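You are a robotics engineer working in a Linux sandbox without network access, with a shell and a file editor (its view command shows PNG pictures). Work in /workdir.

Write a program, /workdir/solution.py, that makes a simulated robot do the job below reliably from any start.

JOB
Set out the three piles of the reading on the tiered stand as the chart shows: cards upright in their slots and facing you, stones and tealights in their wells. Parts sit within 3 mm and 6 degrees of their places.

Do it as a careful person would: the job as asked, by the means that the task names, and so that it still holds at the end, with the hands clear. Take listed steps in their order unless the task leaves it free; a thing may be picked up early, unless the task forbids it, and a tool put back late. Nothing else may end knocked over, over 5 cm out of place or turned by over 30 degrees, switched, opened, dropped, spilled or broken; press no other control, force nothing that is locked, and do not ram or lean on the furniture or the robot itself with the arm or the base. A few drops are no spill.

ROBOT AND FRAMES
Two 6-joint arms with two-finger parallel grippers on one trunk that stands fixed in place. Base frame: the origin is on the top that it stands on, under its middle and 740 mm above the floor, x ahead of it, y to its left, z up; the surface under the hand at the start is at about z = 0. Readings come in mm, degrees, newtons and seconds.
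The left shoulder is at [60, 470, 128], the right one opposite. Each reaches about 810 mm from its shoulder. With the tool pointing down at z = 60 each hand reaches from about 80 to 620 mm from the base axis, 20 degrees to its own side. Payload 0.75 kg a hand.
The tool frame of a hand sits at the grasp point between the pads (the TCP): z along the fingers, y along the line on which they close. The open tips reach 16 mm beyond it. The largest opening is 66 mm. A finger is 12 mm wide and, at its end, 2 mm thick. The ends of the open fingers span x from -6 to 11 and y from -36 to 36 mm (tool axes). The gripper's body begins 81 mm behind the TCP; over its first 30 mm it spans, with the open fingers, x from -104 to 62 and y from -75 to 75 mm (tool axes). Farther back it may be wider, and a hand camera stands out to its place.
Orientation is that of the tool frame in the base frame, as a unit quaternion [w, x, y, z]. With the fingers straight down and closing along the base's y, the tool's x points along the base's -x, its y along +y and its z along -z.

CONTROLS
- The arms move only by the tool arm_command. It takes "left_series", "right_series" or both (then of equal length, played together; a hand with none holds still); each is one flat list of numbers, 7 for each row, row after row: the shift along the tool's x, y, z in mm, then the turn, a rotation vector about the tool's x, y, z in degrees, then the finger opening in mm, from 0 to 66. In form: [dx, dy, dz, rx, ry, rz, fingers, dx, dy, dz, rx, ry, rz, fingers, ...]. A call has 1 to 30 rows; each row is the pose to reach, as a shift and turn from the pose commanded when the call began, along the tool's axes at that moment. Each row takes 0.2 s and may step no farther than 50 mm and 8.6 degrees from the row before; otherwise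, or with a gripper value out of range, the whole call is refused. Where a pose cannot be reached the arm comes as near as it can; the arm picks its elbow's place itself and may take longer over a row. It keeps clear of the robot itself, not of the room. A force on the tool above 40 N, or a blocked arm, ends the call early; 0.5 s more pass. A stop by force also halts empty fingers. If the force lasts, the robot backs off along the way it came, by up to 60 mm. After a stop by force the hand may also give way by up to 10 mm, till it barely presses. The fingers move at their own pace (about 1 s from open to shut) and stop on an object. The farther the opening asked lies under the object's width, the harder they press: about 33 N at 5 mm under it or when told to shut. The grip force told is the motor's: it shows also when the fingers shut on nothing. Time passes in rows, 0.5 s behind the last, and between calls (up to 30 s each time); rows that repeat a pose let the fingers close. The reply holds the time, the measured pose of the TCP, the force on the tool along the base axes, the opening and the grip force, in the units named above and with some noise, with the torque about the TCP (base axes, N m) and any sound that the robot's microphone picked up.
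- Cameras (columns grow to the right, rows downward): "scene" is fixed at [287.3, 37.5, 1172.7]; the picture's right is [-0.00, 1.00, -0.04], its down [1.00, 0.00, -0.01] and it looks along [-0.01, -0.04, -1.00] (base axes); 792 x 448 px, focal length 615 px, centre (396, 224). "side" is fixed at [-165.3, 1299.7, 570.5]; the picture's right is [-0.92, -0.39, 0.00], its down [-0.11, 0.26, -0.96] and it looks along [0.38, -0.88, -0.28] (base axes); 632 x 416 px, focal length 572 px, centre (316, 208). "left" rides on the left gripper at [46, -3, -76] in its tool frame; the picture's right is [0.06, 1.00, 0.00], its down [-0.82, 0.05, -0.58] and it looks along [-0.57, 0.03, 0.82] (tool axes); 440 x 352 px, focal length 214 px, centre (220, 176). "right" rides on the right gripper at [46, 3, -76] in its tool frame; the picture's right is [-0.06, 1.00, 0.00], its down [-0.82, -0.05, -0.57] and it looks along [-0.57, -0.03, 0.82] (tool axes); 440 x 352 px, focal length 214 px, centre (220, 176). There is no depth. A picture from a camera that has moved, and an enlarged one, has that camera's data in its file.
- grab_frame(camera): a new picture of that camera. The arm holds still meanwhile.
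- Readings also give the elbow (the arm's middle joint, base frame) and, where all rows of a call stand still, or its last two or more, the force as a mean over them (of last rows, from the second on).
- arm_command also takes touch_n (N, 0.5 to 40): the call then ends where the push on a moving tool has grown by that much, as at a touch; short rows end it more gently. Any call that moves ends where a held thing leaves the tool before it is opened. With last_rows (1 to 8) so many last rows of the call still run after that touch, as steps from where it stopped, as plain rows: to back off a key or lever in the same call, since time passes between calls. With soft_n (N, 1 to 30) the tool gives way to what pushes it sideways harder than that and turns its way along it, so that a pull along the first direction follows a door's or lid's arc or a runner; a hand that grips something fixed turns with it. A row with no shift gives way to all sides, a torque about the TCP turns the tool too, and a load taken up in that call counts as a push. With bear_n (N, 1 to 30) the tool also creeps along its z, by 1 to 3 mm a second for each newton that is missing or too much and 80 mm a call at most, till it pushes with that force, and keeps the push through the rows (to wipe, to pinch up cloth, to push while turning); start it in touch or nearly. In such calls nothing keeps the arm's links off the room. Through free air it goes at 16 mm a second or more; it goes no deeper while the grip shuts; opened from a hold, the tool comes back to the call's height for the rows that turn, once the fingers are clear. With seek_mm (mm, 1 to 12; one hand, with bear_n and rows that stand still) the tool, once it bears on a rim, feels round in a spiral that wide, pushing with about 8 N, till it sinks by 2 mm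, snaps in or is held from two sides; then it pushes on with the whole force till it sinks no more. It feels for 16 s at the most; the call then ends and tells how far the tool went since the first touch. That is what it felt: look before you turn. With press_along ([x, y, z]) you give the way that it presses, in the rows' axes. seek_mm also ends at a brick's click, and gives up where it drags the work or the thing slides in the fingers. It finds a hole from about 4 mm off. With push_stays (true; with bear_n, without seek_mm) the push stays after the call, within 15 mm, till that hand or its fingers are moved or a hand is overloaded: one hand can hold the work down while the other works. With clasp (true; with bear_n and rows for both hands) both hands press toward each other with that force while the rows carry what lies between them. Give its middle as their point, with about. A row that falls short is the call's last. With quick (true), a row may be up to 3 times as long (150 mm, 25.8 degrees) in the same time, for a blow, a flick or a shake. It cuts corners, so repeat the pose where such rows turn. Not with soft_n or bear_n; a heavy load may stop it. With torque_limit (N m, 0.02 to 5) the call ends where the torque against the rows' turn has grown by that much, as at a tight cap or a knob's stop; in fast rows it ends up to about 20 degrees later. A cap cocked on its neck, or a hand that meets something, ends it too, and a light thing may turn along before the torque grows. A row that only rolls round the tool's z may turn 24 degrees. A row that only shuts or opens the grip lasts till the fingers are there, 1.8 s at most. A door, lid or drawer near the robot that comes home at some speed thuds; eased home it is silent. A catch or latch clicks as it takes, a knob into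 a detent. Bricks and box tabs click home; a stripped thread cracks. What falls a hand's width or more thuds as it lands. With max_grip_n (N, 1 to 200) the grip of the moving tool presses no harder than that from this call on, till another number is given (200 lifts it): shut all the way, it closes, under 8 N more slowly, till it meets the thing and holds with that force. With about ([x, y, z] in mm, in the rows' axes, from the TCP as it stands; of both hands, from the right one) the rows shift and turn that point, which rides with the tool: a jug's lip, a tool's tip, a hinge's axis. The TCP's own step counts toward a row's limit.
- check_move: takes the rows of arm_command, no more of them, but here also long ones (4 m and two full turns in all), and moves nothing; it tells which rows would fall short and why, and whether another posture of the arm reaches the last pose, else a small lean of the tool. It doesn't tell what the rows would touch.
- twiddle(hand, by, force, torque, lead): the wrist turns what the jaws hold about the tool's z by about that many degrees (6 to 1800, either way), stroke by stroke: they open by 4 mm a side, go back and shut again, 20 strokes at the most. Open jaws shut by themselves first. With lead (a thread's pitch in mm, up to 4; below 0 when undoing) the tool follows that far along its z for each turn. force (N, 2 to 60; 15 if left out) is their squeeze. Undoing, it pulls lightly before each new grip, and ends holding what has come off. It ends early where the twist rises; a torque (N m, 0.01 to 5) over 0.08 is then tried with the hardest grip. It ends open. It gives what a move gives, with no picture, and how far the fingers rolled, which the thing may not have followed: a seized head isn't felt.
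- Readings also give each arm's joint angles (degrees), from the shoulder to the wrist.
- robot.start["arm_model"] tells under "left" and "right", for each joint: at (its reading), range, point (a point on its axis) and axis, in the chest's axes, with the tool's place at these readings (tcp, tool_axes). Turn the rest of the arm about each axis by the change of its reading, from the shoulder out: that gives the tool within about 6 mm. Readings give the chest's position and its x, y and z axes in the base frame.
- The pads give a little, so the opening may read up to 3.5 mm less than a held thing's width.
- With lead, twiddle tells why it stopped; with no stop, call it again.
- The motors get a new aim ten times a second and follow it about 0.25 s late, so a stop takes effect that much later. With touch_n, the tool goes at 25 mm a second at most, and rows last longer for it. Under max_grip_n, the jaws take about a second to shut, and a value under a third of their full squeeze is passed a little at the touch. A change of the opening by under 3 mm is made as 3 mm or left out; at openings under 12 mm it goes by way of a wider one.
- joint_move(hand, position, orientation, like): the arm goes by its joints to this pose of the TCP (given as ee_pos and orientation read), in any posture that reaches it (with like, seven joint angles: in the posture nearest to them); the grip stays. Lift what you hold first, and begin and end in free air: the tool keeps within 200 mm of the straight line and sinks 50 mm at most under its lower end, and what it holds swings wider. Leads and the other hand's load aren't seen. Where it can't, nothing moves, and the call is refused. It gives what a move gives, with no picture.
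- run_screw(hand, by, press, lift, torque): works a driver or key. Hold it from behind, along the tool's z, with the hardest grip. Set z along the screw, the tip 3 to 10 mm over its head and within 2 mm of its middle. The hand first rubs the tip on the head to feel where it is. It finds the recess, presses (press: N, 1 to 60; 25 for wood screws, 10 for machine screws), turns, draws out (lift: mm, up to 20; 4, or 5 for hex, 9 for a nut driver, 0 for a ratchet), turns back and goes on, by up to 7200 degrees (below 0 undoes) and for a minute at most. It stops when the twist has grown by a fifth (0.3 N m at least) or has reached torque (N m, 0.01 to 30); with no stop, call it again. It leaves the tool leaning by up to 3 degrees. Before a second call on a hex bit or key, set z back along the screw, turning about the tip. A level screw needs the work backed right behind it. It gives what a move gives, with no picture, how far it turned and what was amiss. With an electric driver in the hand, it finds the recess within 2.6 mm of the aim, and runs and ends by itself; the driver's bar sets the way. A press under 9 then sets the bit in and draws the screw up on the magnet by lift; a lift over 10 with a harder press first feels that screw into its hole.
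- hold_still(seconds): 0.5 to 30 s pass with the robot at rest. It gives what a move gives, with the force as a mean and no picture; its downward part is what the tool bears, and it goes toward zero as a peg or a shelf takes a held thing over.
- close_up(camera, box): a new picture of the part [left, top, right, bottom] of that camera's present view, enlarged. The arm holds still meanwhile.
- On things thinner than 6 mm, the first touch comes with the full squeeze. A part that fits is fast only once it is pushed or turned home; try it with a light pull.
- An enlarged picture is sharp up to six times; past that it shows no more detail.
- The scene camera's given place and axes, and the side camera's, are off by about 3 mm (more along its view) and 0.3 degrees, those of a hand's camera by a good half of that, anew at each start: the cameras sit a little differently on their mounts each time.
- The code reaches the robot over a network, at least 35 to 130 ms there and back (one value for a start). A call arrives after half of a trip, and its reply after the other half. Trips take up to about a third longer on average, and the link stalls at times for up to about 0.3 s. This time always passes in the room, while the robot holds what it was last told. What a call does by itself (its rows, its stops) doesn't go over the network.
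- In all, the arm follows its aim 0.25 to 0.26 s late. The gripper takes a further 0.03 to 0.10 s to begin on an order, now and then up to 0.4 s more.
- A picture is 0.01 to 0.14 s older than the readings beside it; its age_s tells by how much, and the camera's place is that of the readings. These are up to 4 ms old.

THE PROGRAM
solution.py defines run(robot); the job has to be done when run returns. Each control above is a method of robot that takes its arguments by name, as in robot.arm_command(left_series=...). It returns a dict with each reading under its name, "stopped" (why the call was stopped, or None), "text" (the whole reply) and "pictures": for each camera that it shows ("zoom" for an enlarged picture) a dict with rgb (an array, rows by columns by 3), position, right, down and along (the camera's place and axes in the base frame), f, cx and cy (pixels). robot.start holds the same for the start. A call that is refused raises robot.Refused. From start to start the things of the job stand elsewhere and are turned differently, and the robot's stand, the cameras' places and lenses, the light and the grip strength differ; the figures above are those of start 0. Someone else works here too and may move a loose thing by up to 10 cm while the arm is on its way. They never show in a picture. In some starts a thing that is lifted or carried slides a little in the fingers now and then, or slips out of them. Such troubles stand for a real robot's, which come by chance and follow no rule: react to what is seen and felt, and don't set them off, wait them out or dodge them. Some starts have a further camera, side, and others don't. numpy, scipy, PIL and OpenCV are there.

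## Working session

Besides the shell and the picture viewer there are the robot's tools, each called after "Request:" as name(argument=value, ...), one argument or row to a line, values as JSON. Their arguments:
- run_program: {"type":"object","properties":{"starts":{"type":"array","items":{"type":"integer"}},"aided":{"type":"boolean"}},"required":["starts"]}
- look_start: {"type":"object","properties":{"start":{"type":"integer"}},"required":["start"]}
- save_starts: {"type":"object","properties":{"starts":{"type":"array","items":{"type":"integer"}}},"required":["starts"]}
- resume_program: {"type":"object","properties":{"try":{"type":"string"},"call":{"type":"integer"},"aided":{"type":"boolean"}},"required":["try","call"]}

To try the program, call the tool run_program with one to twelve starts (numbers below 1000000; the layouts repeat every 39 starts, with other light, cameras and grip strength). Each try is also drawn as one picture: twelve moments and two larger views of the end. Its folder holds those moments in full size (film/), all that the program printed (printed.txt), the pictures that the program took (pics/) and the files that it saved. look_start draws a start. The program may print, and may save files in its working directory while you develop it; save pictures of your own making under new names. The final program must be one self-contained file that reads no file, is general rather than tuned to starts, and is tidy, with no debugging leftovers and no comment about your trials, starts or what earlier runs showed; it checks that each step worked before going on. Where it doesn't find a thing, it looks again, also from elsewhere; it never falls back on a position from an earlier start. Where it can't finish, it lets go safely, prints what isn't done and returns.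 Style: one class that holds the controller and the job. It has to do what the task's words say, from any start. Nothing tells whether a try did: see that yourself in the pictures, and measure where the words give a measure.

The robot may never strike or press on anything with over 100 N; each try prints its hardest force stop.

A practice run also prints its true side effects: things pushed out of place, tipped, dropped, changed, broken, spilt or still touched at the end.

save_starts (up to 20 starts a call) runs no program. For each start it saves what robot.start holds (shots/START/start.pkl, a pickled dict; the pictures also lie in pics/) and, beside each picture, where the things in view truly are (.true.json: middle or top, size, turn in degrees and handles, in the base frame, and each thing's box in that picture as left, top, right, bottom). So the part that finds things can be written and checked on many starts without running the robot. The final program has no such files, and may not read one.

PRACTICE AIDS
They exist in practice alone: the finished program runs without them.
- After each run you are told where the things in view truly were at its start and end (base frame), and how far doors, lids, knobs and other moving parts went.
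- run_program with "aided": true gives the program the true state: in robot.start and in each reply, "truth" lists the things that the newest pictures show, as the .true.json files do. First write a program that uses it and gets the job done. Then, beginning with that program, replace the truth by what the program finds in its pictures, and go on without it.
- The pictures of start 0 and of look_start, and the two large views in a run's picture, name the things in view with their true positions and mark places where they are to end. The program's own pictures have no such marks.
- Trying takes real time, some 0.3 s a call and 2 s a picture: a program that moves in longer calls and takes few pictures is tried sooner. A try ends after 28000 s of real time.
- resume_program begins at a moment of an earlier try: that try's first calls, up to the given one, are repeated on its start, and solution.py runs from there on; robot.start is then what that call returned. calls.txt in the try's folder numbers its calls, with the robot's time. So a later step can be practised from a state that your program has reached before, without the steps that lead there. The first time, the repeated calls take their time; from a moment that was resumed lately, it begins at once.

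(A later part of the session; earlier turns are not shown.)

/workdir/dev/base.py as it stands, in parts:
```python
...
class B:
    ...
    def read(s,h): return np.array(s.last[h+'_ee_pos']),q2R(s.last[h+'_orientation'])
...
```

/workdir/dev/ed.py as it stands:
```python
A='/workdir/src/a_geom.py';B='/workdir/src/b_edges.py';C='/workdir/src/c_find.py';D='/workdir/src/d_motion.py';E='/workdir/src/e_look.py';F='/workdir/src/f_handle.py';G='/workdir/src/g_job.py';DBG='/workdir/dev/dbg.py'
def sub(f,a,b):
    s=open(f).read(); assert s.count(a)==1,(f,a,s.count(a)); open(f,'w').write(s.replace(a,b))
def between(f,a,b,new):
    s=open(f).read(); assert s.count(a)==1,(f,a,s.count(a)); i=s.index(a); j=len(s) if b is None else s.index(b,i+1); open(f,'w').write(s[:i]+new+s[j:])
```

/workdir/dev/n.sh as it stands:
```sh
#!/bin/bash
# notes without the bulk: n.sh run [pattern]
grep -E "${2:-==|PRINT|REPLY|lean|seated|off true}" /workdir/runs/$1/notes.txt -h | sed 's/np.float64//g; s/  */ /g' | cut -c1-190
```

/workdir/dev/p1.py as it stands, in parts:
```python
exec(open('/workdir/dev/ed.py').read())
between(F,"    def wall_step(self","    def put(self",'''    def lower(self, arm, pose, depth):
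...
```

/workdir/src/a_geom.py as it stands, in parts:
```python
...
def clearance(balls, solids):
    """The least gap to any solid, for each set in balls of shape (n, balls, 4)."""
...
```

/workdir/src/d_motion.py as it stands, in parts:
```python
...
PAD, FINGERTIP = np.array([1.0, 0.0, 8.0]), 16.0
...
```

Request:
run_program(
  starts=[2,6,10,14,19,22,26,30,33,38],
  aided=true,
)

```text
start 2: the program ran to its end; ended at 2987 s after 1886 calls; force stops 0; side effects: none; picture: runs/027_start2/film.png
truly, at the start (base frame, mm): moon card middle [312.0, -345.0, 82.0], turned -90.0 degrees; flame card middle [282.0, 345.0, 82.0], turned -90.0 degrees; leaf card middle [382.0, 345.0, 82.0], turned -90.0 degrees; heart card middle [432.0, -345.0, 82.0], turned -90.0 degrees; sun card middle [252.0, -345.0, 82.0], turned -90.0 degrees; star card middle [432.0, 345.0, 82.0], turned -90.0 degrees; river card middle [332.0, 345.0, 82.0], turned -90.0 degrees; key card middle [372.0, -345.0, 82.0], turned -90.0 degrees; feather card middle [232.0, 345.0, 82.0], turned -90.0 degrees; jade marker middle [421.0, -215.0, 30.0], turned 62.0 degrees; yellow tealight middle [177.0, 236.0, 17.0], turned -1.0 degrees; rose quartz marker middle [375.0, 248.0, 30.0], turned -118.0 degrees; teal tealight middle [243.0, -237.0, 17.0], turned 90.0 degrees; lapis marker middle [445.0, 158.0, 30.0], turned -10.0 degrees; pink tealight middle [441.0, -157.0, 17.0], turned 15.0 degrees; tiered stand middle [291.0, 0.0, 46.0], turned -90.0 degrees
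truly, at the end (base frame, mm): moon card middle [371.0, 117.0, 138.0], turned -90.0 degrees; flame card middle [454.0, 58.0, 43.0], turned -90.0 degrees; leaf card middle [371.0, -117.0, 138.0], turned -90.0 degrees; heart card middle [330.0, 118.0, 113.0], turned -90.0 degrees; sun card middle [329.0, -2.0, 113.0], turned -90.0 degrees; star card middle [329.0, -118.0, 113.0], turned -90.0 degrees; river card middle [288.0, 118.0, 88.0], turned -90.0 degrees; key card middle [287.0, 1.0, 88.0], turned -90.0 degrees; feather card middle [287.0, -117.0, 88.0], turned -90.0 degrees; jade marker middle [225.0, 149.0, 40.0], turned 60.0 degrees; yellow tealight middle [226.0, 90.0, 30.0], turned 2.0 degrees; rose quartz marker middle [226.0, 29.0, 40.0], turned -105.0 degrees; teal tealight middle [226.0, -27.0, 30.0], turned 112.0 degrees; lapis marker middle [226.0, -88.0, 40.0], turned 34.0 degrees; pink tealight middle [225.0, -145.0, 30.0], turned 90.0 degrees; sun cloth middle [439.0, 564.0, 25.0], its own corners [[325.0, 579.0, 54.0], [368.0, 530.0, 1.0], [598.0, 545.0, 15.0], [463.0, 706.0, 12.0]], 31% lying open
solution.py:2060: RuntimeWarning: invalid value encountered in multiply
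  room = clearance(np.c_[(tools @ np.r_[PAD, 1])[:, :3], 0 * costs][:, None], others)
left ['flame card']
calls 1886 pics 364 t 2987 real 2926 cpu 231

start 6: the program ran to its end; ended at 3301 s after 2915 calls; force stops 0; side effects: spread moon is still touched; picture: runs/027_start6/film.png
truly, at the start (base frame, mm): moon card middle [312.0, -345.0, 82.0], turned -90.0 degrees; flame card middle [282.0, 345.0, 82.0], turned -90.0 degrees; leaf card middle [382.0, 345.0, 82.0], turned -90.0 degrees; heart card middle [432.0, -345.0, 82.0], turned -90.0 degrees; sun card middle [252.0, -345.0, 82.0], turned -90.0 degrees; star card middle [432.0, 345.0, 82.0], turned -90.0 degrees; river card middle [332.0, 345.0, 82.0], turned -90.0 degrees; key card middle [372.0, -345.0, 82.0], turned -90.0 degrees; feather card middle [232.0, 345.0, 82.0], turned -90.0 degrees; jade marker middle [291.0, -253.0, 30.0], turned 6.0 degrees; yellow tealight middle [323.0, 237.0, 17.0], turned 90.0 degrees; rose quartz marker middle [202.0, 247.0, 30.0], turned -82.0 degrees; teal tealight middle [243.0, -237.0, 17.0], turned 90.0 degrees; lapis marker middle [432.0, 111.0, 30.0], turned -160.0 degrees; pink tealight middle [345.0, -249.0, 17.0], turned 162.0 degrees; sun cloth middle [439.0, 564.0, 25.0], its own corners [[325.0, 579.0, 54.0], [368.0, 530.0, 1.0], [599.0, 545.0, 15.0], [464.0, 706.0, 12.0]], 31% lying open
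truly, at the end (base frame, mm): moon card middle [334.0, 117.0, 134.0], turned -89.0 degrees; flame card middle [282.0, 344.0, 82.0], turned -90.0 degrees; leaf card middle [376.0, 324.0, 34.0], turned -180.0 degrees; heart card middle [432.0, -346.0, 82.0], turned -90.0 degrees; sun card middle [252.0, -346.0, 82.0], turned -90.0 degrees; star card middle [432.0, 344.0, 82.0], turned -90.0 degrees; river card middle [327.0, 344.0, 82.0], turned -90.0 degrees; key card middle [372.0, -346.0, 82.0], turned -90.0 degrees; feather card middle [232.0, 344.0, 82.0], turned -90.0 degrees; jade marker middle [226.0, 149.0, 40.0], turned 109.0 degrees; yellow tealight middle [225.0, 89.0, 30.0], turned 89.0 degrees; rose quartz marker middle [226.0, 29.0, 40.0], turned -103.0 degrees; teal tealight middle [226.0, -27.0, 30.0], turned 36.0 degrees; lapis marker middle [226.0, -88.0, 40.0], turned -100.0 degrees; pink tealight middle [226.0, -145.0, 30.0], turned 159.0 degrees; tiered stand middle [290.0, -1.0, 46.0], turned -90.0 degrees
solution.py:2060: RuntimeWarning: invalid value encountered in multiply
  room = clearance(np.c_[(tools @ np.r_[PAD, 1])[:, :3], 0 * costs][:, None], others)
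BUDGET
calls 2918 pics 420 t 3301 real 3835 cpu 151

start 10: the program ran to its end; ended at 3310 s after 1295 calls; force stops 0; side effects: none; picture: runs/027_start10/film.png
truly, at the start (base frame, mm): moon card middle [312.0, -345.0, 82.0], turned -90.0 degrees; flame card middle [282.0, 345.0, 82.0], turned -90.0 degrees; leaf card middle [382.0, 345.0, 82.0], turned -90.0 degrees; heart card middle [432.0, -345.0, 82.0], turned -90.0 degrees; sun card middle [252.0, -345.0, 82.0], turned -90.0 degrees; star card middle [432.0, 345.0, 82.0], turned -90.0 degrees; river card middle [332.0, 345.0, 82.0], turned -90.0 degrees; key card middle [372.0, -345.0, 82.0], turned -90.0 degrees; feather card middle [232.0, 345.0, 82.0], turned -90.0 degrees; jade marker middle [320.0, -215.0, 30.0], turned -168.0 degrees; yellow tealight middle [250.0, 251.0, 17.0], turned 50.0 degrees; rose quartz marker middle [171.0, 231.0, 30.0], turned 158.0 degrees; teal tealight middle [258.0, -262.0, 17.0], turned -85.0 degrees; lapis marker middle [431.0, 56.0, 30.0], turned -32.0 degrees; pink tealight middle [450.0, -119.0, 17.0], turned 97.0 degrees; sun cloth middle [439.0, 564.0, 25.0], its own corners [[325.0, 579.0, 54.0], [368.0, 530.0, 1.0], [598.0, 545.0, 15.0], [463.0, 706.0, 12.0]], 31% lying open
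truly, at the end (base frame, mm): moon card middle [382.0, -417.0, 20.0], turned -83.0 degrees; flame card middle [405.0, -171.0, 138.0], turned -94.0 degrees; leaf card middle [392.0, -289.0, 138.0], turned -94.0 degrees; heart card middle [368.0, -50.0, 113.0], turned -94.0 degrees; sun card middle [359.0, -165.0, 113.0], turned -94.0 degrees; star card middle [350.0, -285.0, 113.0], turned -94.0 degrees; river card middle [431.0, 162.0, 28.0], turned -95.0 degrees; key card middle [317.0, -163.0, 88.0], turned -94.0 degrees; feather card middle [308.0, -280.0, 88.0], turned -94.0 degrees; jade marker middle [272.0, -10.0, 40.0], turned 162.0 degrees; yellow tealight middle [269.0, -68.0, 30.0], turned 74.0 degrees; rose quartz marker middle [264.0, -129.0, 40.0], turned 168.0 degrees; teal tealight middle [259.0, -186.0, 30.0], turned -141.0 degrees; lapis marker middle [255.0, -247.0, 40.0], turned 15.0 degrees; pink tealight middle [251.0, -303.0, 30.0], turned 150.0 degrees; sun cloth middle [439.0, 564.0, 25.0], its own corners [[325.0, 579.0, 54.0], [368.0, 530.0, 1.0], [598.0, 545.0, 15.0], [463.0, 706.0, 12.0]], 31% lying open
solution.py:2060: RuntimeWarning: invalid value encountered in multiply
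  room = clearance(np.c_[(tools @ np.r_[PAD, 1])[:, :3], 0 * costs][:, None], others)
BUDGET
calls 1296 pics 447 t 3310 real 3954 cpu 1460

start 14: the program ran to its end; ended at 1933 s after 1076 calls; force stops 0; side effects: none; picture: runs/027_start14/film.png
truly, at the start (base frame, mm): moon card middle [312.0, -345.0, 82.0], turned -90.0 degrees; flame card middle [282.0, 345.0, 82.0], turned -90.0 degrees; leaf card middle [382.0, 345.0, 82.0], turned -90.0 degrees; heart card middle [432.0, -345.0, 82.0], turned -90.0 degrees; sun card middle [252.0, -345.0, 82.0], turned -90.0 degrees; star card middle [432.0, 345.0, 82.0], turned -90.0 degrees; river card middle [332.0, 345.0, 82.0], turned -90.0 degrees; key card middle [372.0, -345.0, 82.0], turned -90.0 degrees; feather card middle [232.0, 345.0, 82.0], turned -90.0 degrees; jade marker middle [375.0, -251.0, 30.0], turned -168.0 degrees; yellow tealight middle [356.0, 263.0, 17.0], turned -6.0 degrees; rose quartz marker middle [287.0, 457.0, 14.0], turned 6.0 degrees; teal tealight middle [230.0, -233.0, 17.0], turned 36.0 degrees; lapis marker middle [442.0, 38.0, 30.0], turned -140.0 degrees; pink tealight middle [431.0, -39.0, 17.0], turned -7.0 degrees; sun cloth middle [439.0, 564.0, 25.0], its own corners [[325.0, 579.0, 54.0], [368.0, 530.0, 1.0], [598.0, 545.0, 15.0], [463.0, 706.0, 12.0]], 31% lying open
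truly, at the end (base frame, mm): moon card middle [371.0, 119.0, 138.0], turned -90.0 degrees; flame card middle [372.0, 0.0, 138.0], turned -90.0 degrees; leaf card middle [372.0, -119.0, 138.0], turned -90.0 degrees; heart card middle [336.0, 117.0, 113.0], turned -90.0 degrees; sun card middle [330.0, -1.0, 113.0], turned -90.0 degrees; star card middle [330.0, -118.0, 113.0], turned -90.0 degrees; river card middle [312.0, 192.0, 88.0], turned -153.0 degrees; key card middle [288.0, 0.0, 88.0], turned -90.0 degrees; feather card middle [288.0, -118.0, 88.0], turned -90.0 degrees; jade marker middle [225.0, 150.0, 40.0], turned 46.0 degrees; yellow tealight middle [226.0, 91.0, 30.0], turned 35.0 degrees; rose quartz marker middle [226.0, 30.0, 40.0], turned -154.0 degrees; teal tealight middle [227.0, -26.0, 30.0], turned 68.0 degrees; lapis marker middle [226.0, -87.0, 40.0], turned -92.0 degrees; pink tealight middle [227.0, -145.0, 30.0], turned -132.0 degrees; sun cloth middle [439.0, 564.0, 25.0], its own corners [[325.0, 579.0, 54.0], [368.0, 530.0, 1.0], [598.0, 545.0, 15.0], [463.0, 706.0, 12.0]], 31% lying open
solution.py:2060: RuntimeWarning: invalid value encountered in multiply
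  room = clearance(np.c_[(tools @ np.r_[PAD, 1])[:, :3], 0 * costs][:, None], others)
left ['heart card', 'river card']
calls 1076 pics 273 t 1933 real 2100 cpu 257

start 19: the program ran to its end; ended at 2329 s after 1230 calls; force stops 0; side effects: none; picture: runs/027_start19/film.png
truly, at the start (base frame, mm): moon card middle [312.0, -345.0, 82.0], turned -90.0 degrees; flame card middle [282.0, 345.0, 82.0], turned -90.0 degrees; leaf card middle [382.0, 345.0, 82.0], turned -90.0 degrees; heart card middle [432.0, -345.0, 82.0], turned -90.0 degrees; sun card middle [252.0, -345.0, 82.0], turned -90.0 degrees; star card middle [432.0, 345.0, 82.0], turned -90.0 degrees; river card middle [332.0, 345.0, 82.0], turned -90.0 degrees; key card middle [372.0, -345.0, 82.0], turned -90.0 degrees; feather card middle [232.0, 345.0, 82.0], turned -90.0 degrees; jade marker middle [484.0, -170.0, 14.0], turned -86.0 degrees; yellow tealight middle [323.0, 237.0, 17.0], turned 90.0 degrees; rose quartz marker middle [125.0, 170.0, 15.0], turned -106.0 degrees; teal tealight middle [453.0, -250.0, 17.0], turned -20.0 degrees; lapis marker middle [481.0, 242.0, 21.0], turned 6.0 degrees; pink tealight middle [467.0, -96.0, 14.0], turned 176.0 degrees; sun cloth middle [439.0, 564.0, 25.0], its own corners [[325.0, 579.0, 54.0], [368.0, 530.0, 1.0], [599.0, 545.0, 15.0], [464.0, 706.0, 12.0]], 31% lying open
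truly, at the end (base frame, mm): moon card middle [371.0, 118.0, 138.0], turned -90.0 degrees; flame card middle [371.0, 1.0, 138.0], turned -90.0 degrees; leaf card middle [371.0, -118.0, 138.0], turned -90.0 degrees; heart card middle [329.0, 118.0, 113.0], turned -90.0 degrees; sun card middle [329.0, -1.0, 113.0], turned -90.0 degrees; star card middle [330.0, -117.0, 113.0], turned -90.0 degrees; river card middle [287.0, 117.0, 88.0], turned -90.0 degrees; key card middle [287.0, 1.0, 88.0], turned -90.0 degrees; feather card middle [56.0, 112.0, 1.0], turned -42.0 degrees; jade marker middle [226.0, 149.0, 40.0], turned -59.0 degrees; yellow tealight middle [226.0, 90.0, 30.0], turned 78.0 degrees; rose quartz marker middle [226.0, 30.0, 40.0], turned 83.0 degrees; teal tealight middle [226.0, -26.0, 30.0], turned 39.0 degrees; lapis marker middle [226.0, -88.0, 40.0], turned -49.0 degrees; pink tealight middle [226.0, -145.0, 30.0], turned -154.0 degrees; sun cloth middle [439.0, 564.0, 25.0], its own corners [[325.0, 579.0, 54.0], [368.0, 530.0, 1.0], [599.0, 545.0, 15.0], [464.0, 706.0, 12.0]], 31% lying open
solution.py:2060: RuntimeWarning: invalid value encountered in multiply
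  room = clearance(np.c_[(tools @ np.r_[PAD, 1])[:, :3], 0 * costs][:, None], others)
left ['feather card']
calls 1230 pics 304 t 2329 real 2345 cpu 269

start 22: the program ran to its end; ended at 1789 s after 857 calls; force stops 0; side effects: none; picture: runs/027_start22/film.png
truly, at the start (base frame, mm): moon card middle [312.0, -445.0, 82.0], turned -90.0 degrees; flame card middle [282.0, 245.0, 82.0], turned -90.0 degrees; leaf card middle [382.0, 245.0, 82.0], turned -90.0 degrees; heart card middle [432.0, -445.0, 82.0], turned -90.0 degrees; sun card middle [252.0, -445.0, 82.0], turned -90.0 degrees; star card middle [432.0, 245.0, 82.0], turned -90.0 degrees; river card middle [332.0, 245.0, 82.0], turned -90.0 degrees; key card middle [372.0, -445.0, 82.0], turned -90.0 degrees; feather card middle [232.0, 245.0, 82.0], turned -90.0 degrees; jade marker middle [335.0, -366.0, 30.0], turned -105.0 degrees; yellow tealight middle [277.0, 142.0, 17.0], turned -123.0 degrees; rose quartz marker middle [385.0, 133.0, 30.0], turned 124.0 degrees; teal tealight middle [446.0, -220.0, 17.0], turned 124.0 degrees; lapis marker middle [494.0, 191.0, 21.0], turned 60.0 degrees; pink tealight middle [462.0, -317.0, 16.0], turned -147.0 degrees; sun cloth middle [439.0, 464.0, 25.0], its own corners [[325.0, 479.0, 54.0], [368.0, 430.0, 1.0], [598.0, 445.0, 15.0], [463.0, 606.0, 12.0]], 31% lying open
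truly, at the end (base frame, mm): moon card middle [378.0, 19.0, 138.0], turned -90.0 degrees; flame card middle [371.0, -101.0, 138.0], turned -90.0 degrees; leaf card middle [305.0, 142.0, 19.0], turned -84.0 degrees; heart card middle [353.0, 3.0, 124.0], turned -90.0 degrees; sun card middle [253.0, -445.0, 82.0], turned -90.0 degrees; star card middle [330.0, -216.0, 113.0], turned -90.0 degrees; river card middle [287.0, 19.0, 88.0], turned -90.0 degrees; key card middle [288.0, -99.0, 88.0], turned -90.0 degrees; feather card middle [288.0, -217.0, 88.0], turned -90.0 degrees; jade marker middle [227.0, 50.0, 40.0], turned -44.0 degrees; yellow tealight middle [226.0, -10.0, 30.0], turned -135.0 degrees; rose quartz marker middle [225.0, -70.0, 40.0], turned 20.0 degrees; teal tealight middle [227.0, -126.0, 30.0], turned 158.0 degrees; lapis marker middle [226.0, -186.0, 40.0], turned 120.0 degrees; pink tealight middle [227.0, -244.0, 30.0], turned 81.0 degrees; sun cloth middle [439.0, 464.0, 25.0], its own corners [[325.0, 479.0, 54.0], [368.0, 430.0, 1.0], [598.0, 445.0, 15.0], [463.0, 606.0, 12.0]], 31% lying open
solution.py:2060: RuntimeWarning: invalid value encountered in multiply
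  room = clearance(np.c_[(tools @ np.r_[PAD, 1])[:, :3], 0 * costs][:, None], others)
left ['leaf card', 'heart card', 'moon card', 'sun card']
calls 857 pics 238 t 1788 real 1891 cpu 226

start 26: the program ran to its end; ended at 1702 s after 837 calls; force stops 0; side effects: none; picture: runs/027_start26/film.png
truly, at the start (base frame, mm): moon card middle [312.0, -445.0, 82.0], turned -90.0 degrees; flame card middle [282.0, 245.0, 82.0], turned -90.0 degrees; leaf card middle [382.0, 245.0, 82.0], turned -90.0 degrees; heart card middle [432.0, -445.0, 82.0], turned -90.0 degrees; sun card middle [252.0, -445.0, 82.0], turned -90.0 degrees; star card middle [432.0, 245.0, 82.0], turned -90.0 degrees; river card middle [332.0, 245.0, 82.0], turned -90.0 degrees; key card middle [372.0, -445.0, 82.0], turned -90.0 degrees; feather card middle [232.0, 245.0, 82.0], turned -90.0 degrees; jade marker middle [304.0, -325.0, 30.0], turned -78.0 degrees; yellow tealight middle [323.0, 137.0, 17.0], turned 90.0 degrees; rose quartz marker middle [203.0, 125.0, 30.0], turned -33.0 degrees; teal tealight middle [243.0, -337.0, 17.0], turned 90.0 degrees; lapis marker middle [446.0, -72.0, 30.0], turned 137.0 degrees; pink tealight middle [465.0, -255.0, 14.0], turned -75.0 degrees; sun cloth middle [439.0, 464.0, 25.0], its own corners [[325.0, 479.0, 54.0], [368.0, 430.0, 1.0], [599.0, 445.0, 15.0], [464.0, 606.0, 12.0]], 31% lying open
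truly, at the end (base frame, mm): moon card middle [371.0, 18.0, 138.0], turned -90.0 degrees; flame card middle [372.0, -101.0, 138.0], turned -90.0 degrees; leaf card middle [371.0, -217.0, 138.0], turned -90.0 degrees; heart card middle [433.0, -445.0, 82.0], turned -90.0 degrees; sun card middle [329.0, -98.0, 113.0], turned -90.0 degrees; star card middle [358.0, 121.0, 49.0], turned -58.0 degrees; river card middle [329.0, 190.0, 28.0], turned -59.0 degrees; key card middle [288.0, -99.0, 88.0], turned -90.0 degrees; feather card middle [287.0, -217.0, 88.0], turned -90.0 degrees; jade marker middle [226.0, 50.0, 40.0], turned -123.0 degrees; yellow tealight middle [226.0, -10.0, 30.0], turned 71.0 degrees; rose quartz marker middle [226.0, -69.0, 40.0], turned -37.0 degrees; teal tealight middle [226.0, -126.0, 30.0], turned 105.0 degrees; lapis marker middle [227.0, -186.0, 40.0], turned 106.0 degrees; pink tealight middle [226.0, -244.0, 30.0], turned -23.0 degrees; sun cloth middle [439.0, 464.0, 25.0], its own corners [[325.0, 479.0, 54.0], [368.0, 430.0, 1.0], [599.0, 445.0, 15.0], [464.0, 606.0, 12.0]], 31% lying open
solution.py:2060: RuntimeWarning: invalid value encountered in multiply
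  room = clearance(np.c_[(tools @ np.r_[PAD, 1])[:, :3], 0 * costs][:, None], others)
left ['star card', 'heart card', 'river card']
calls 837 pics 227 t 1702 real 1816 cpu 218

start 30: the program ran to its end; ended at 2456 s after 1080 calls; force stops 0; side effects: none; picture: runs/027_start30/film.png
truly, at the start (base frame, mm): moon card middle [312.0, -395.0, 82.0], turned -90.0 degrees; flame card middle [282.0, 295.0, 82.0], turned -90.0 degrees; leaf card middle [382.0, 295.0, 82.0], turned -90.0 degrees; heart card middle [432.0, -395.0, 82.0], turned -90.0 degrees; sun card middle [252.0, -395.0, 82.0], turned -90.0 degrees; star card middle [432.0, 295.0, 82.0], turned -90.0 degrees; river card middle [332.0, 295.0, 82.0], turned -90.0 degrees; key card middle [372.0, -395.0, 82.0], turned -90.0 degrees; feather card middle [232.0, 295.0, 82.0], turned -90.0 degrees; jade marker middle [419.0, -310.0, 30.0], turned 64.0 degrees; yellow tealight middle [323.0, 187.0, 17.0], turned 90.0 degrees; rose quartz marker middle [242.0, 161.0, 30.0], turned 86.0 degrees; teal tealight middle [272.0, -297.0, 17.0], turned -80.0 degrees; lapis marker middle [510.0, 242.0, 21.0], turned 127.0 degrees; pink tealight middle [452.0, -213.0, 17.0], turned -40.0 degrees; sun cloth middle [439.0, 514.0, 25.0], its own corners [[325.0, 529.0, 54.0], [368.0, 480.0, 1.0], [598.0, 495.0, 15.0], [463.0, 656.0, 12.0]], 31% lying open
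truly, at the end (base frame, mm): moon card middle [371.0, 67.0, 138.0], turned -90.0 degrees; flame card middle [371.0, -51.0, 138.0], turned -90.0 degrees; leaf card middle [371.0, -166.0, 138.0], turned -90.0 degrees; heart card middle [329.0, 68.0, 113.0], turned -90.0 degrees; sun card middle [329.0, -49.0, 113.0], turned -90.0 degrees; star card middle [329.0, -166.0, 113.0], turned -90.0 degrees; river card middle [287.0, 69.0, 88.0], turned -90.0 degrees; key card middle [287.0, -48.0, 88.0], turned -90.0 degrees; feather card middle [288.0, -167.0, 88.0], turned -90.0 degrees; jade marker middle [227.0, 99.0, 40.0], turned -54.0 degrees; yellow tealight middle [226.0, 41.0, 30.0], turned 78.0 degrees; rose quartz marker middle [226.0, -20.0, 40.0], turned 43.0 degrees; teal tealight middle [226.0, -76.0, 30.0], turned -125.0 degrees; lapis marker middle [226.0, -138.0, 40.0], turned 170.0 degrees; pink tealight middle [226.0, -195.0, 30.0], turned -15.0 degrees; sun cloth middle [439.0, 514.0, 25.0], its own corners [[325.0, 529.0, 54.0], [368.0, 480.0, 1.0], [598.0, 495.0, 15.0], [463.0, 656.0, 12.0]], 31% lying open
solution.py:2060: RuntimeWarning: invalid value encountered in multiply
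  room = clearance(np.c_[(tools @ np.r_[PAD, 1])[:, :3], 0 * costs][:, None], others)
left []
calls 1080 pics 275 t 2456 real 2579 cpu 541

start 33: the program ran to its end; ended at 3311 s after 2042 calls; force stops 0; side effects: none; picture: runs/027_start33/film.png
truly, at the start (base frame, mm): moon card middle [312.0, -345.0, 82.0], turned -90.0 degrees; flame card middle [282.0, 345.0, 82.0], turned -90.0 degrees; leaf card middle [382.0, 345.0, 82.0], turned -90.0 degrees; heart card middle [432.0, -345.0, 82.0], turned -90.0 degrees; sun card middle [252.0, -345.0, 82.0], turned -90.0 degrees; star card middle [432.0, 345.0, 82.0], turned -90.0 degrees; river card middle [332.0, 345.0, 82.0], turned -90.0 degrees; key card middle [372.0, -345.0, 82.0], turned -90.0 degrees; feather card middle [232.0, 345.0, 82.0], turned -90.0 degrees; jade marker middle [324.0, -222.0, 30.0], turned 50.0 degrees; yellow tealight middle [378.0, 243.0, 17.0], turned 74.0 degrees; rose quartz marker middle [185.0, 250.0, 30.0], turned 63.0 degrees; teal tealight middle [243.0, -237.0, 17.0], turned 90.0 degrees; lapis marker middle [510.0, 311.0, 21.0], turned 136.0 degrees; pink tealight middle [443.0, -144.0, 17.0], turned 68.0 degrees; sun cloth middle [439.0, 564.0, 25.0], its own corners [[325.0, 579.0, 54.0], [368.0, 530.0, 1.0], [598.0, 545.0, 15.0], [463.0, 706.0, 12.0]], 31% lying open
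truly, at the end (base frame, mm): moon card middle [372.0, 115.0, 138.0], turned -90.0 degrees; flame card middle [372.0, -2.0, 138.0], turned -90.0 degrees; leaf card middle [464.0, 333.0, 23.0], turned -89.0 degrees; heart card middle [330.0, 116.0, 113.0], turned -90.0 degrees; sun card middle [330.0, -2.0, 113.0], turned -90.0 degrees; star card middle [455.0, 355.0, 24.0], turned -89.0 degrees; river card middle [288.0, 115.0, 88.0], turned -90.0 degrees; key card middle [171.0, 7.0, 35.0], turned -94.0 degrees; feather card middle [288.0, -120.0, 88.0], turned -90.0 degrees; jade marker middle [226.0, 147.0, 40.0], turned 17.0 degrees; yellow tealight middle [227.0, 88.0, 30.0], turned 78.0 degrees; rose quartz marker middle [227.0, 29.0, 40.0], turned 50.0 degrees; teal tealight middle [226.0, -28.0, 30.0], turned 107.0 degrees; lapis marker middle [227.0, -89.0, 40.0], turned -177.0 degrees; pink tealight middle [226.0, -146.0, 30.0], turned 71.0 degrees; tiered stand middle [291.0, -2.0, 46.0], turned -90.0 degrees
solution.py:2060: RuntimeWarning: invalid value encountered in multiply
  room = clearance(np.c_[(tools @ np.r_[PAD, 1])[:, :3], 0 * costs][:, None], others)
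BUDGET
calls 2043 pics 373 t 3311 real 3783 cpu 832

start 38: the program ran to its end; ended at 1731 s after 971 calls; force stops 0; side effects: none; picture: runs/027_start38/film.png
truly, at the start (base frame, mm): moon card middle [312.0, -345.0, 82.0], turned -90.0 degrees; flame card middle [282.0, 345.0, 82.0], turned -90.0 degrees; leaf card middle [382.0, 345.0, 82.0], turned -90.0 degrees; heart card middle [432.0, -345.0, 82.0], turned -90.0 degrees; sun card middle [252.0, -345.0, 82.0], turned -90.0 degrees; star card middle [432.0, 345.0, 82.0], turned -90.0 degrees; river card middle [332.0, 345.0, 82.0], turned -90.0 degrees; key card middle [372.0, -345.0, 82.0], turned -90.0 degrees; feather card middle [232.0, 345.0, 82.0], turned -90.0 degrees; jade marker middle [450.0, -57.0, 30.0], turned 143.0 degrees; yellow tealight middle [323.0, 237.0, 17.0], turned 90.0 degrees; rose quartz marker middle [243.0, 237.0, 30.0], turned 130.0 degrees; teal tealight middle [312.0, -254.0, 17.0], turned -156.0 degrees; lapis marker middle [442.0, 261.0, 30.0], turned -122.0 degrees; pink tealight middle [378.0, -222.0, 17.0], turned -79.0 degrees; sun cloth middle [439.0, 564.0, 25.0], its own corners [[325.0, 579.0, 54.0], [368.0, 530.0, 1.0], [599.0, 545.0, 15.0], [464.0, 706.0, 12.0]], 31% lying open
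truly, at the end (base frame, mm): moon card middle [371.0, 118.0, 138.0], turned -90.0 degrees; flame card middle [371.0, -1.0, 138.0], turned -90.0 degrees; leaf card middle [371.0, -117.0, 138.0], turned -90.0 degrees; heart card middle [329.0, 120.0, 113.0], turned -90.0 degrees; sun card middle [329.0, 1.0, 113.0], turned -90.0 degrees; star card middle [329.0, -118.0, 113.0], turned -90.0 degrees; river card middle [288.0, 117.0, 88.0], turned -90.0 degrees; key card middle [287.0, 2.0, 88.0], turned -90.0 degrees; feather card middle [287.0, -117.0, 88.0], turned -90.0 degrees; jade marker middle [226.0, 149.0, 40.0], turned 142.0 degrees; yellow tealight middle [226.0, 90.0, 30.0], turned 76.0 degrees; rose quartz marker middle [225.0, 31.0, 40.0], turned 163.0 degrees; teal tealight middle [225.0, -26.0, 30.0], turned -151.0 degrees; lapis marker middle [226.0, -88.0, 40.0], turned 131.0 degrees; pink tealight middle [225.0, -144.0, 30.0], turned -109.0 degrees; sun cloth middle [439.0, 564.0, 25.0], its own corners [[325.0, 579.0, 54.0], [368.0, 530.0, 1.0], [599.0, 545.0, 15.0], [464.0, 706.0, 12.0]], 31% lying open
solution.py:2060: RuntimeWarning: invalid value encountered in multiply
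  room = clearance(np.c_[(tools @ np.r_[PAD, 1])[:, :3], 0 * costs][:, None], others)
left []
calls 971 pics 214 t 1731 real 1868 cpu 108
```

```bash
cd /workdir && python3 - <<'EOF'
exec(open('dev/ed.py').read())
sub(F,'''            room = clearance(np.c_[(tools @ np.r_[PAD, 1])[:, :3], 0 * costs][:, None], others)
''','''            room = clearance((tools @ np.r_[PAD, 1])[:, None], others)
''')
EOF
P="== (pick|DROP|hand|RES|NO)|PRINT [^d]|REPLY|now pad|lifted"
for s in 6 10; do echo "--- $s"; dev/n.sh 027_start$s "$P|== plan.*card" | cut -c1-150 | sed 's/ z \[[^]]*\]//' | head -48; done
```

```text
--- 6
[104 t=184 p42] == RESULT rose quartz marker True
[253 t=438 p80] == plan leaf card left 3.3 goal at [381.3 350.4 81.9] off [ 9. 463.2 -56.2]
[265 t=462 p82] == DROPPED at [406.5 191.4 283.8]
[287 t=521 p91] == NO PLAN leaf card [ 7.1 442.1 -101.4] 89.4 true ([5.0, 442.0, -103.0], 90)
[287 t=521 p91] == RESULT leaf card False
[287 t=521 p91] == plan moon card right 3.4 goal at [ 316.5 -341.6 82.2] off [ -55.4 -464.9 -55.8]
[300 t=557 p93] == DROPPED at [292.2 9.5 316.6]
[321 t=609 p102] == pickup moon card right 16.8 w 28.560000000000002 pad [-39.8 133.3] at [ 309.7 -104.6 62. ] tilt 79
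[327 t=639 p105] == pickup moon card right 16.8 w 28.560000000000002 pad [-39.8 133.3] at [ 310.1 -105.1 62.1] tilt 79
[333 t=664 p105] lifted lag [0.9 0.4 2.8]
[336 t=668 p107] == hand_over from right pad [-41.2 133.6]
[343 t=699 p107] now pad [ 18.9 127.9]
[486 t=867 p121] PRINT the top card of pile 1 does not go in
[639 t=1024 p135] PRINT the top card of pile 1 does not go in
[801 t=1188 p151] PRINT the top card of pile 1 does not go in
[824 t=1210 p156] == plan moon card left 0.2 goal at [331.2 125.8 115. ] off [-40.7 2.5 -23. ]
[1003 t=1402 p173] PRINT the top card of pile 1 does not go in
[1153 t=1550 p190] PRINT the top card of pile 1 does not go in
[1313 t=1710 p208] PRINT the top card of pile 1 does not go in
[1471 t=1865 p228] PRINT the top card of pile 1 does not go in
[1498 t=1890 p233] == plan moon card left 0.4 goal at [286.2 125.3 89.6] off [-85.8 2.7 -48.4]
[1665 t=2078 p251] PRINT the top card of pile 1 does not go in
[1829 t=2240 p270] PRINT the top card of pile 1 does not go in
[2011 t=2418 p292] PRINT the top card of pile 1 does not go in
[2183 t=2584 p316] PRINT the top card of pile 1 does not go in
[2208 t=2608 p321] == plan moon card left 0.4 goal at [286. 124.7 89.7] off [-85.9 2.4 -48.3]
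[2401 t=2814 p345] PRINT the top card of pile 1 does not go in
[2592 t=2995 p371] PRINT the top card of pile 1 does not go in
[2794 t=3183 p404] PRINT the top card of pile 1 does not go in
--- 10
[141 t=234 p51] == DROPPED at [ 262.6 -187.4 86.3]
[162 t=257 p56] == RESULT teal tealight True
[251 t=409 p78] == plan moon card right 3.4 goal at [ 308.2 -335.6 82. ] off [ -61. -462.3 -56. ]
[262 t=428 p80] == DROPPED at [ 324.9 -228.7 234.2]
[285 t=478 p89] == NO PLAN moon card [ -20.7 -437.7 -48.6] 27.6 true ([-21.0, -438.0, -48.0], 27)
[285 t=478 p89] == RESULT moon card False
[285 t=478 p89] == plan leaf card left 3.2 goal at [379.4 353.1 82. ] off [ 10.7 462.3 -56. ]
[319 t=529 p96] == plan leaf card right 0.2 goal at [ 366.9 -108.7 137.7] off [-1.7 0.6 -0.3]
[351 t=576 p102] == plan leaf card right 0.2 goal at [ 368. -109.2 138. ] off [-0.6 0.1 0. ]
[384 t=619 p108] == plan heart card right 2.3 goal at [ 426.7 -335.4 82. ] off [ 99.6 -462.2 -31. ]
[426 t=674 p115] == plan heart card left 0.1 goal at [325.8 127.4 112.7] off [-1.3 0.6 -0.3]
[461 t=722 p121] == plan star card left 2.2 goal at [429.2 352.9 81.9] off [102.6 462. -31. ]
[499 t=781 p128] == plan feather card left 1.5 goal at [229.9 353.4 82. ] off [-54.7 462.5 -6. ]
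[534 t=829 p134] == plan feather card right 0.1 goal at [ 283.1 -109.8 87.6] off [-1.6 -0.8 -0.4]
[570 t=880 p140] == plan flame card left 1.0 goal at [279.8 353.2 82. ] off [-89.1 344.5 -55.9]
[581 t=902 p142] == DROPPED at [280.1 359.4 330. ]
[601 t=953 p151] == NO PLAN flame card [-55.3 344.4 -46. ] 24.6 true ([-56.0, 344.0, -46.0], 24)
[601 t=953 p151] == RESULT flame card False
[601 t=953 p151] == plan sun card right 0.5 goal at [ 248.8 -335.5 81.9] off [ -78. -344.3 -31.1]
[637 t=1010 p157] == plan sun card left 0.5 goal at [325.6 9.8 112.8] off [-1.3 0.9 -0.2]
[671 t=1058 p163] == plan key card right 36.6 goal at [ 367.7 -335.6 81.9] off [ 82.8 -344.6 -6.1]
[676 t=1068 p165] PRINT the low card of pile 2 is not where it was
[681 t=1075 p168] == plan key card right 6.6 goal at [ 372.9 -335.1 81.7] off [ 88.1 -344.1 -6.3]
[714 t=1125 p175] == plan river card left 39.2 goal at [329.4 353.1 82. ] off [ 44.3 226.2 -6. ]
[719 t=1136 p177] PRINT the low card of pile 1 is not where it was
[792 t=1674 p215] PRINT the low card of pile 1 is not to be seen
[860 t=2211 p249] PRINT the low card of pile 1 is not to be seen
[897 t=2313 p266] == NO PLAN moon card [ -5.4 -365.8 -117.7] 91.9 true ([-4.9, -366.0, -118.0], 92)
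[903 t=2338 p269] == pickup flame card left 0.0 w 18.0 pad [ 0. 128.] at [312.6 352.1 91.1] tilt 25
[909 t=2364 p272] == pickup flame card left 0.0 w 18.0 pad [ 0. 128.] at [312.9 352.3 91.2] tilt 25
[914 t=2388 p272] lifted lag [0.1 0.3 0.6]
[948 t=2432 p280] == plan flame card left 1.1 goal at [374.5 126.5 137.8] off [ 0.2 118. -0.2]
[1016 t=2691 p303] == plan river card left 0.1 goal at [334.6 354. 84.5] off [ 42.7 226.4 -3.5]
[1040 t=2724 p312] PRINT something is in the way of the low card of pile 1
[1057 t=2735 p320] PRINT something is in the way of the low card of pile 1
[1074 t=2745 p328] PRINT something is in the way of the low card of pile 1
[1122 t=2821 p343] == NO PLAN river card [136.2 43.9 -60.7] 89.9 true ([136.2, 43.2, -60.0], 90)
[1145 t=2854 p358] PRINT the pink stone of pile 2 is not where it seemed to be
[1145 t=2854 p358] == NO PLAN rose quartz marker None None true ([32.0, -161.5, 0.0], 0)
[1165 t=2878 p370] PRINT the yellow tealight of pile 1 is not where it seemed to be
[1165 t=2878 p370] == NO PLAN yellow tealight None None true ([36.2, -160.6, 0.5], 0)
[1184 t=2897 p382] PRINT the teal tealight of pile 2 is not where it seemed to be
[1184 t=2897 p382] == NO PLAN teal tealight None None true ([27.7, -160.6, 0.5], 0)
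[1203 t=2915 p394] PRINT the green stone of pile 1 is not where it seemed to be
[1203 t=2915 p394] == NO PLAN jade marker None None true ([38.5, -160.5, 0.0], 0)
[1222 t=2936 p406] PRINT the blue stone of pile 3 is not where it seemed to be
[1222 t=2936 p406] == NO PLAN lapis marker None None true ([24.4, -161.5, 0.0], 0)
[1243 t=2967 p418] PRINT the pink tealight of pile 3 is not where it seemed to be
```

```bash
cd /workdir && ls && ls src dev && wc -l src/*.py && cat b.sh && ls -d runs/* 2>/dev/null | tail -15; ls -d */ | head
```

```text
__pycache__
b.sh
dev
pics
runs
shots
solution.py
src
start0
view
dev:
an.py
an2.py
arm.py
ba.py
ba0.py
ba2.py
base.py
cards.py
chart.py
chart2.py
col.py
dbg.py
e1.py
e2.py
e3.py
e4.py
e5.py
e6.py
ed.py
exp1.py
exp2.py
exp3.py
exp4.py
exp5.py
exp6.py
exp7.py
faces.pkl
fallen.pkl
fallen_fit0.pkl
fallen_fit19.pkl
fit.py
full.py
grip.py
keep.pkl
kin.py
lg.py
mont.py
mount.py
n.sh
off.py
p1.py
rect.py
servo.py
sight.pkl
sight2.pkl
st.py
stub.py
surv.py
survey.py
t10.py
t11.py
t12.py
t13.py
t14.py
t15.py
t16.py
t17.py
t18.py
t19.py
t2.py
t20.py
t21.py
t22.pkl
t22.py
t23.py
t24.py
t25.pkl
t25.py
t26.py
t27.py
t28.py
t29.py
t3.py
t30.py
t31.py
t32.py
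t33.py
t34.py
t35.py
t36.py
t37.py
t38.py
t39.py
t4.py
t40.py
t41.py
t42.py
t43.py
t44.py
t5.py
t6.py
t7.py
t8.py
t9.py
t_chart.py
t_stand.py
tru.py
walls.py

src:
a_geom.py
b_edges.py
c_find.py
d_motion.py
e_look.py
f_handle.py
g_job.py
   344 src/a_geom.py
   250 src/b_edges.py
   400 src/c_find.py
   330 src/d_motion.py
   546 src/e_look.py
   443 src/f_handle.py
   150 src/g_job.py
  2463 total
#!/bin/bash
cd /workdir; cat src/[a-z]_*.py > solution.py
if [ -n "$1" ]; then cat dev/dbg.py dev/$1.py >> solution.py; fi
python3 -m py_compile solution.py && wc -l solution.py
runs/026_start28
runs/026_start31
runs/026_start36
runs/026_start5
runs/026_start8
runs/027_start10
runs/027_start14
runs/027_start19
runs/027_start2
runs/027_start22
runs/027_start26
runs/027_start30
runs/027_start33
runs/027_start38
runs/027_start6
__pycache__/
dev/
pics/
runs/
shots/
src/
start0/
view/
```

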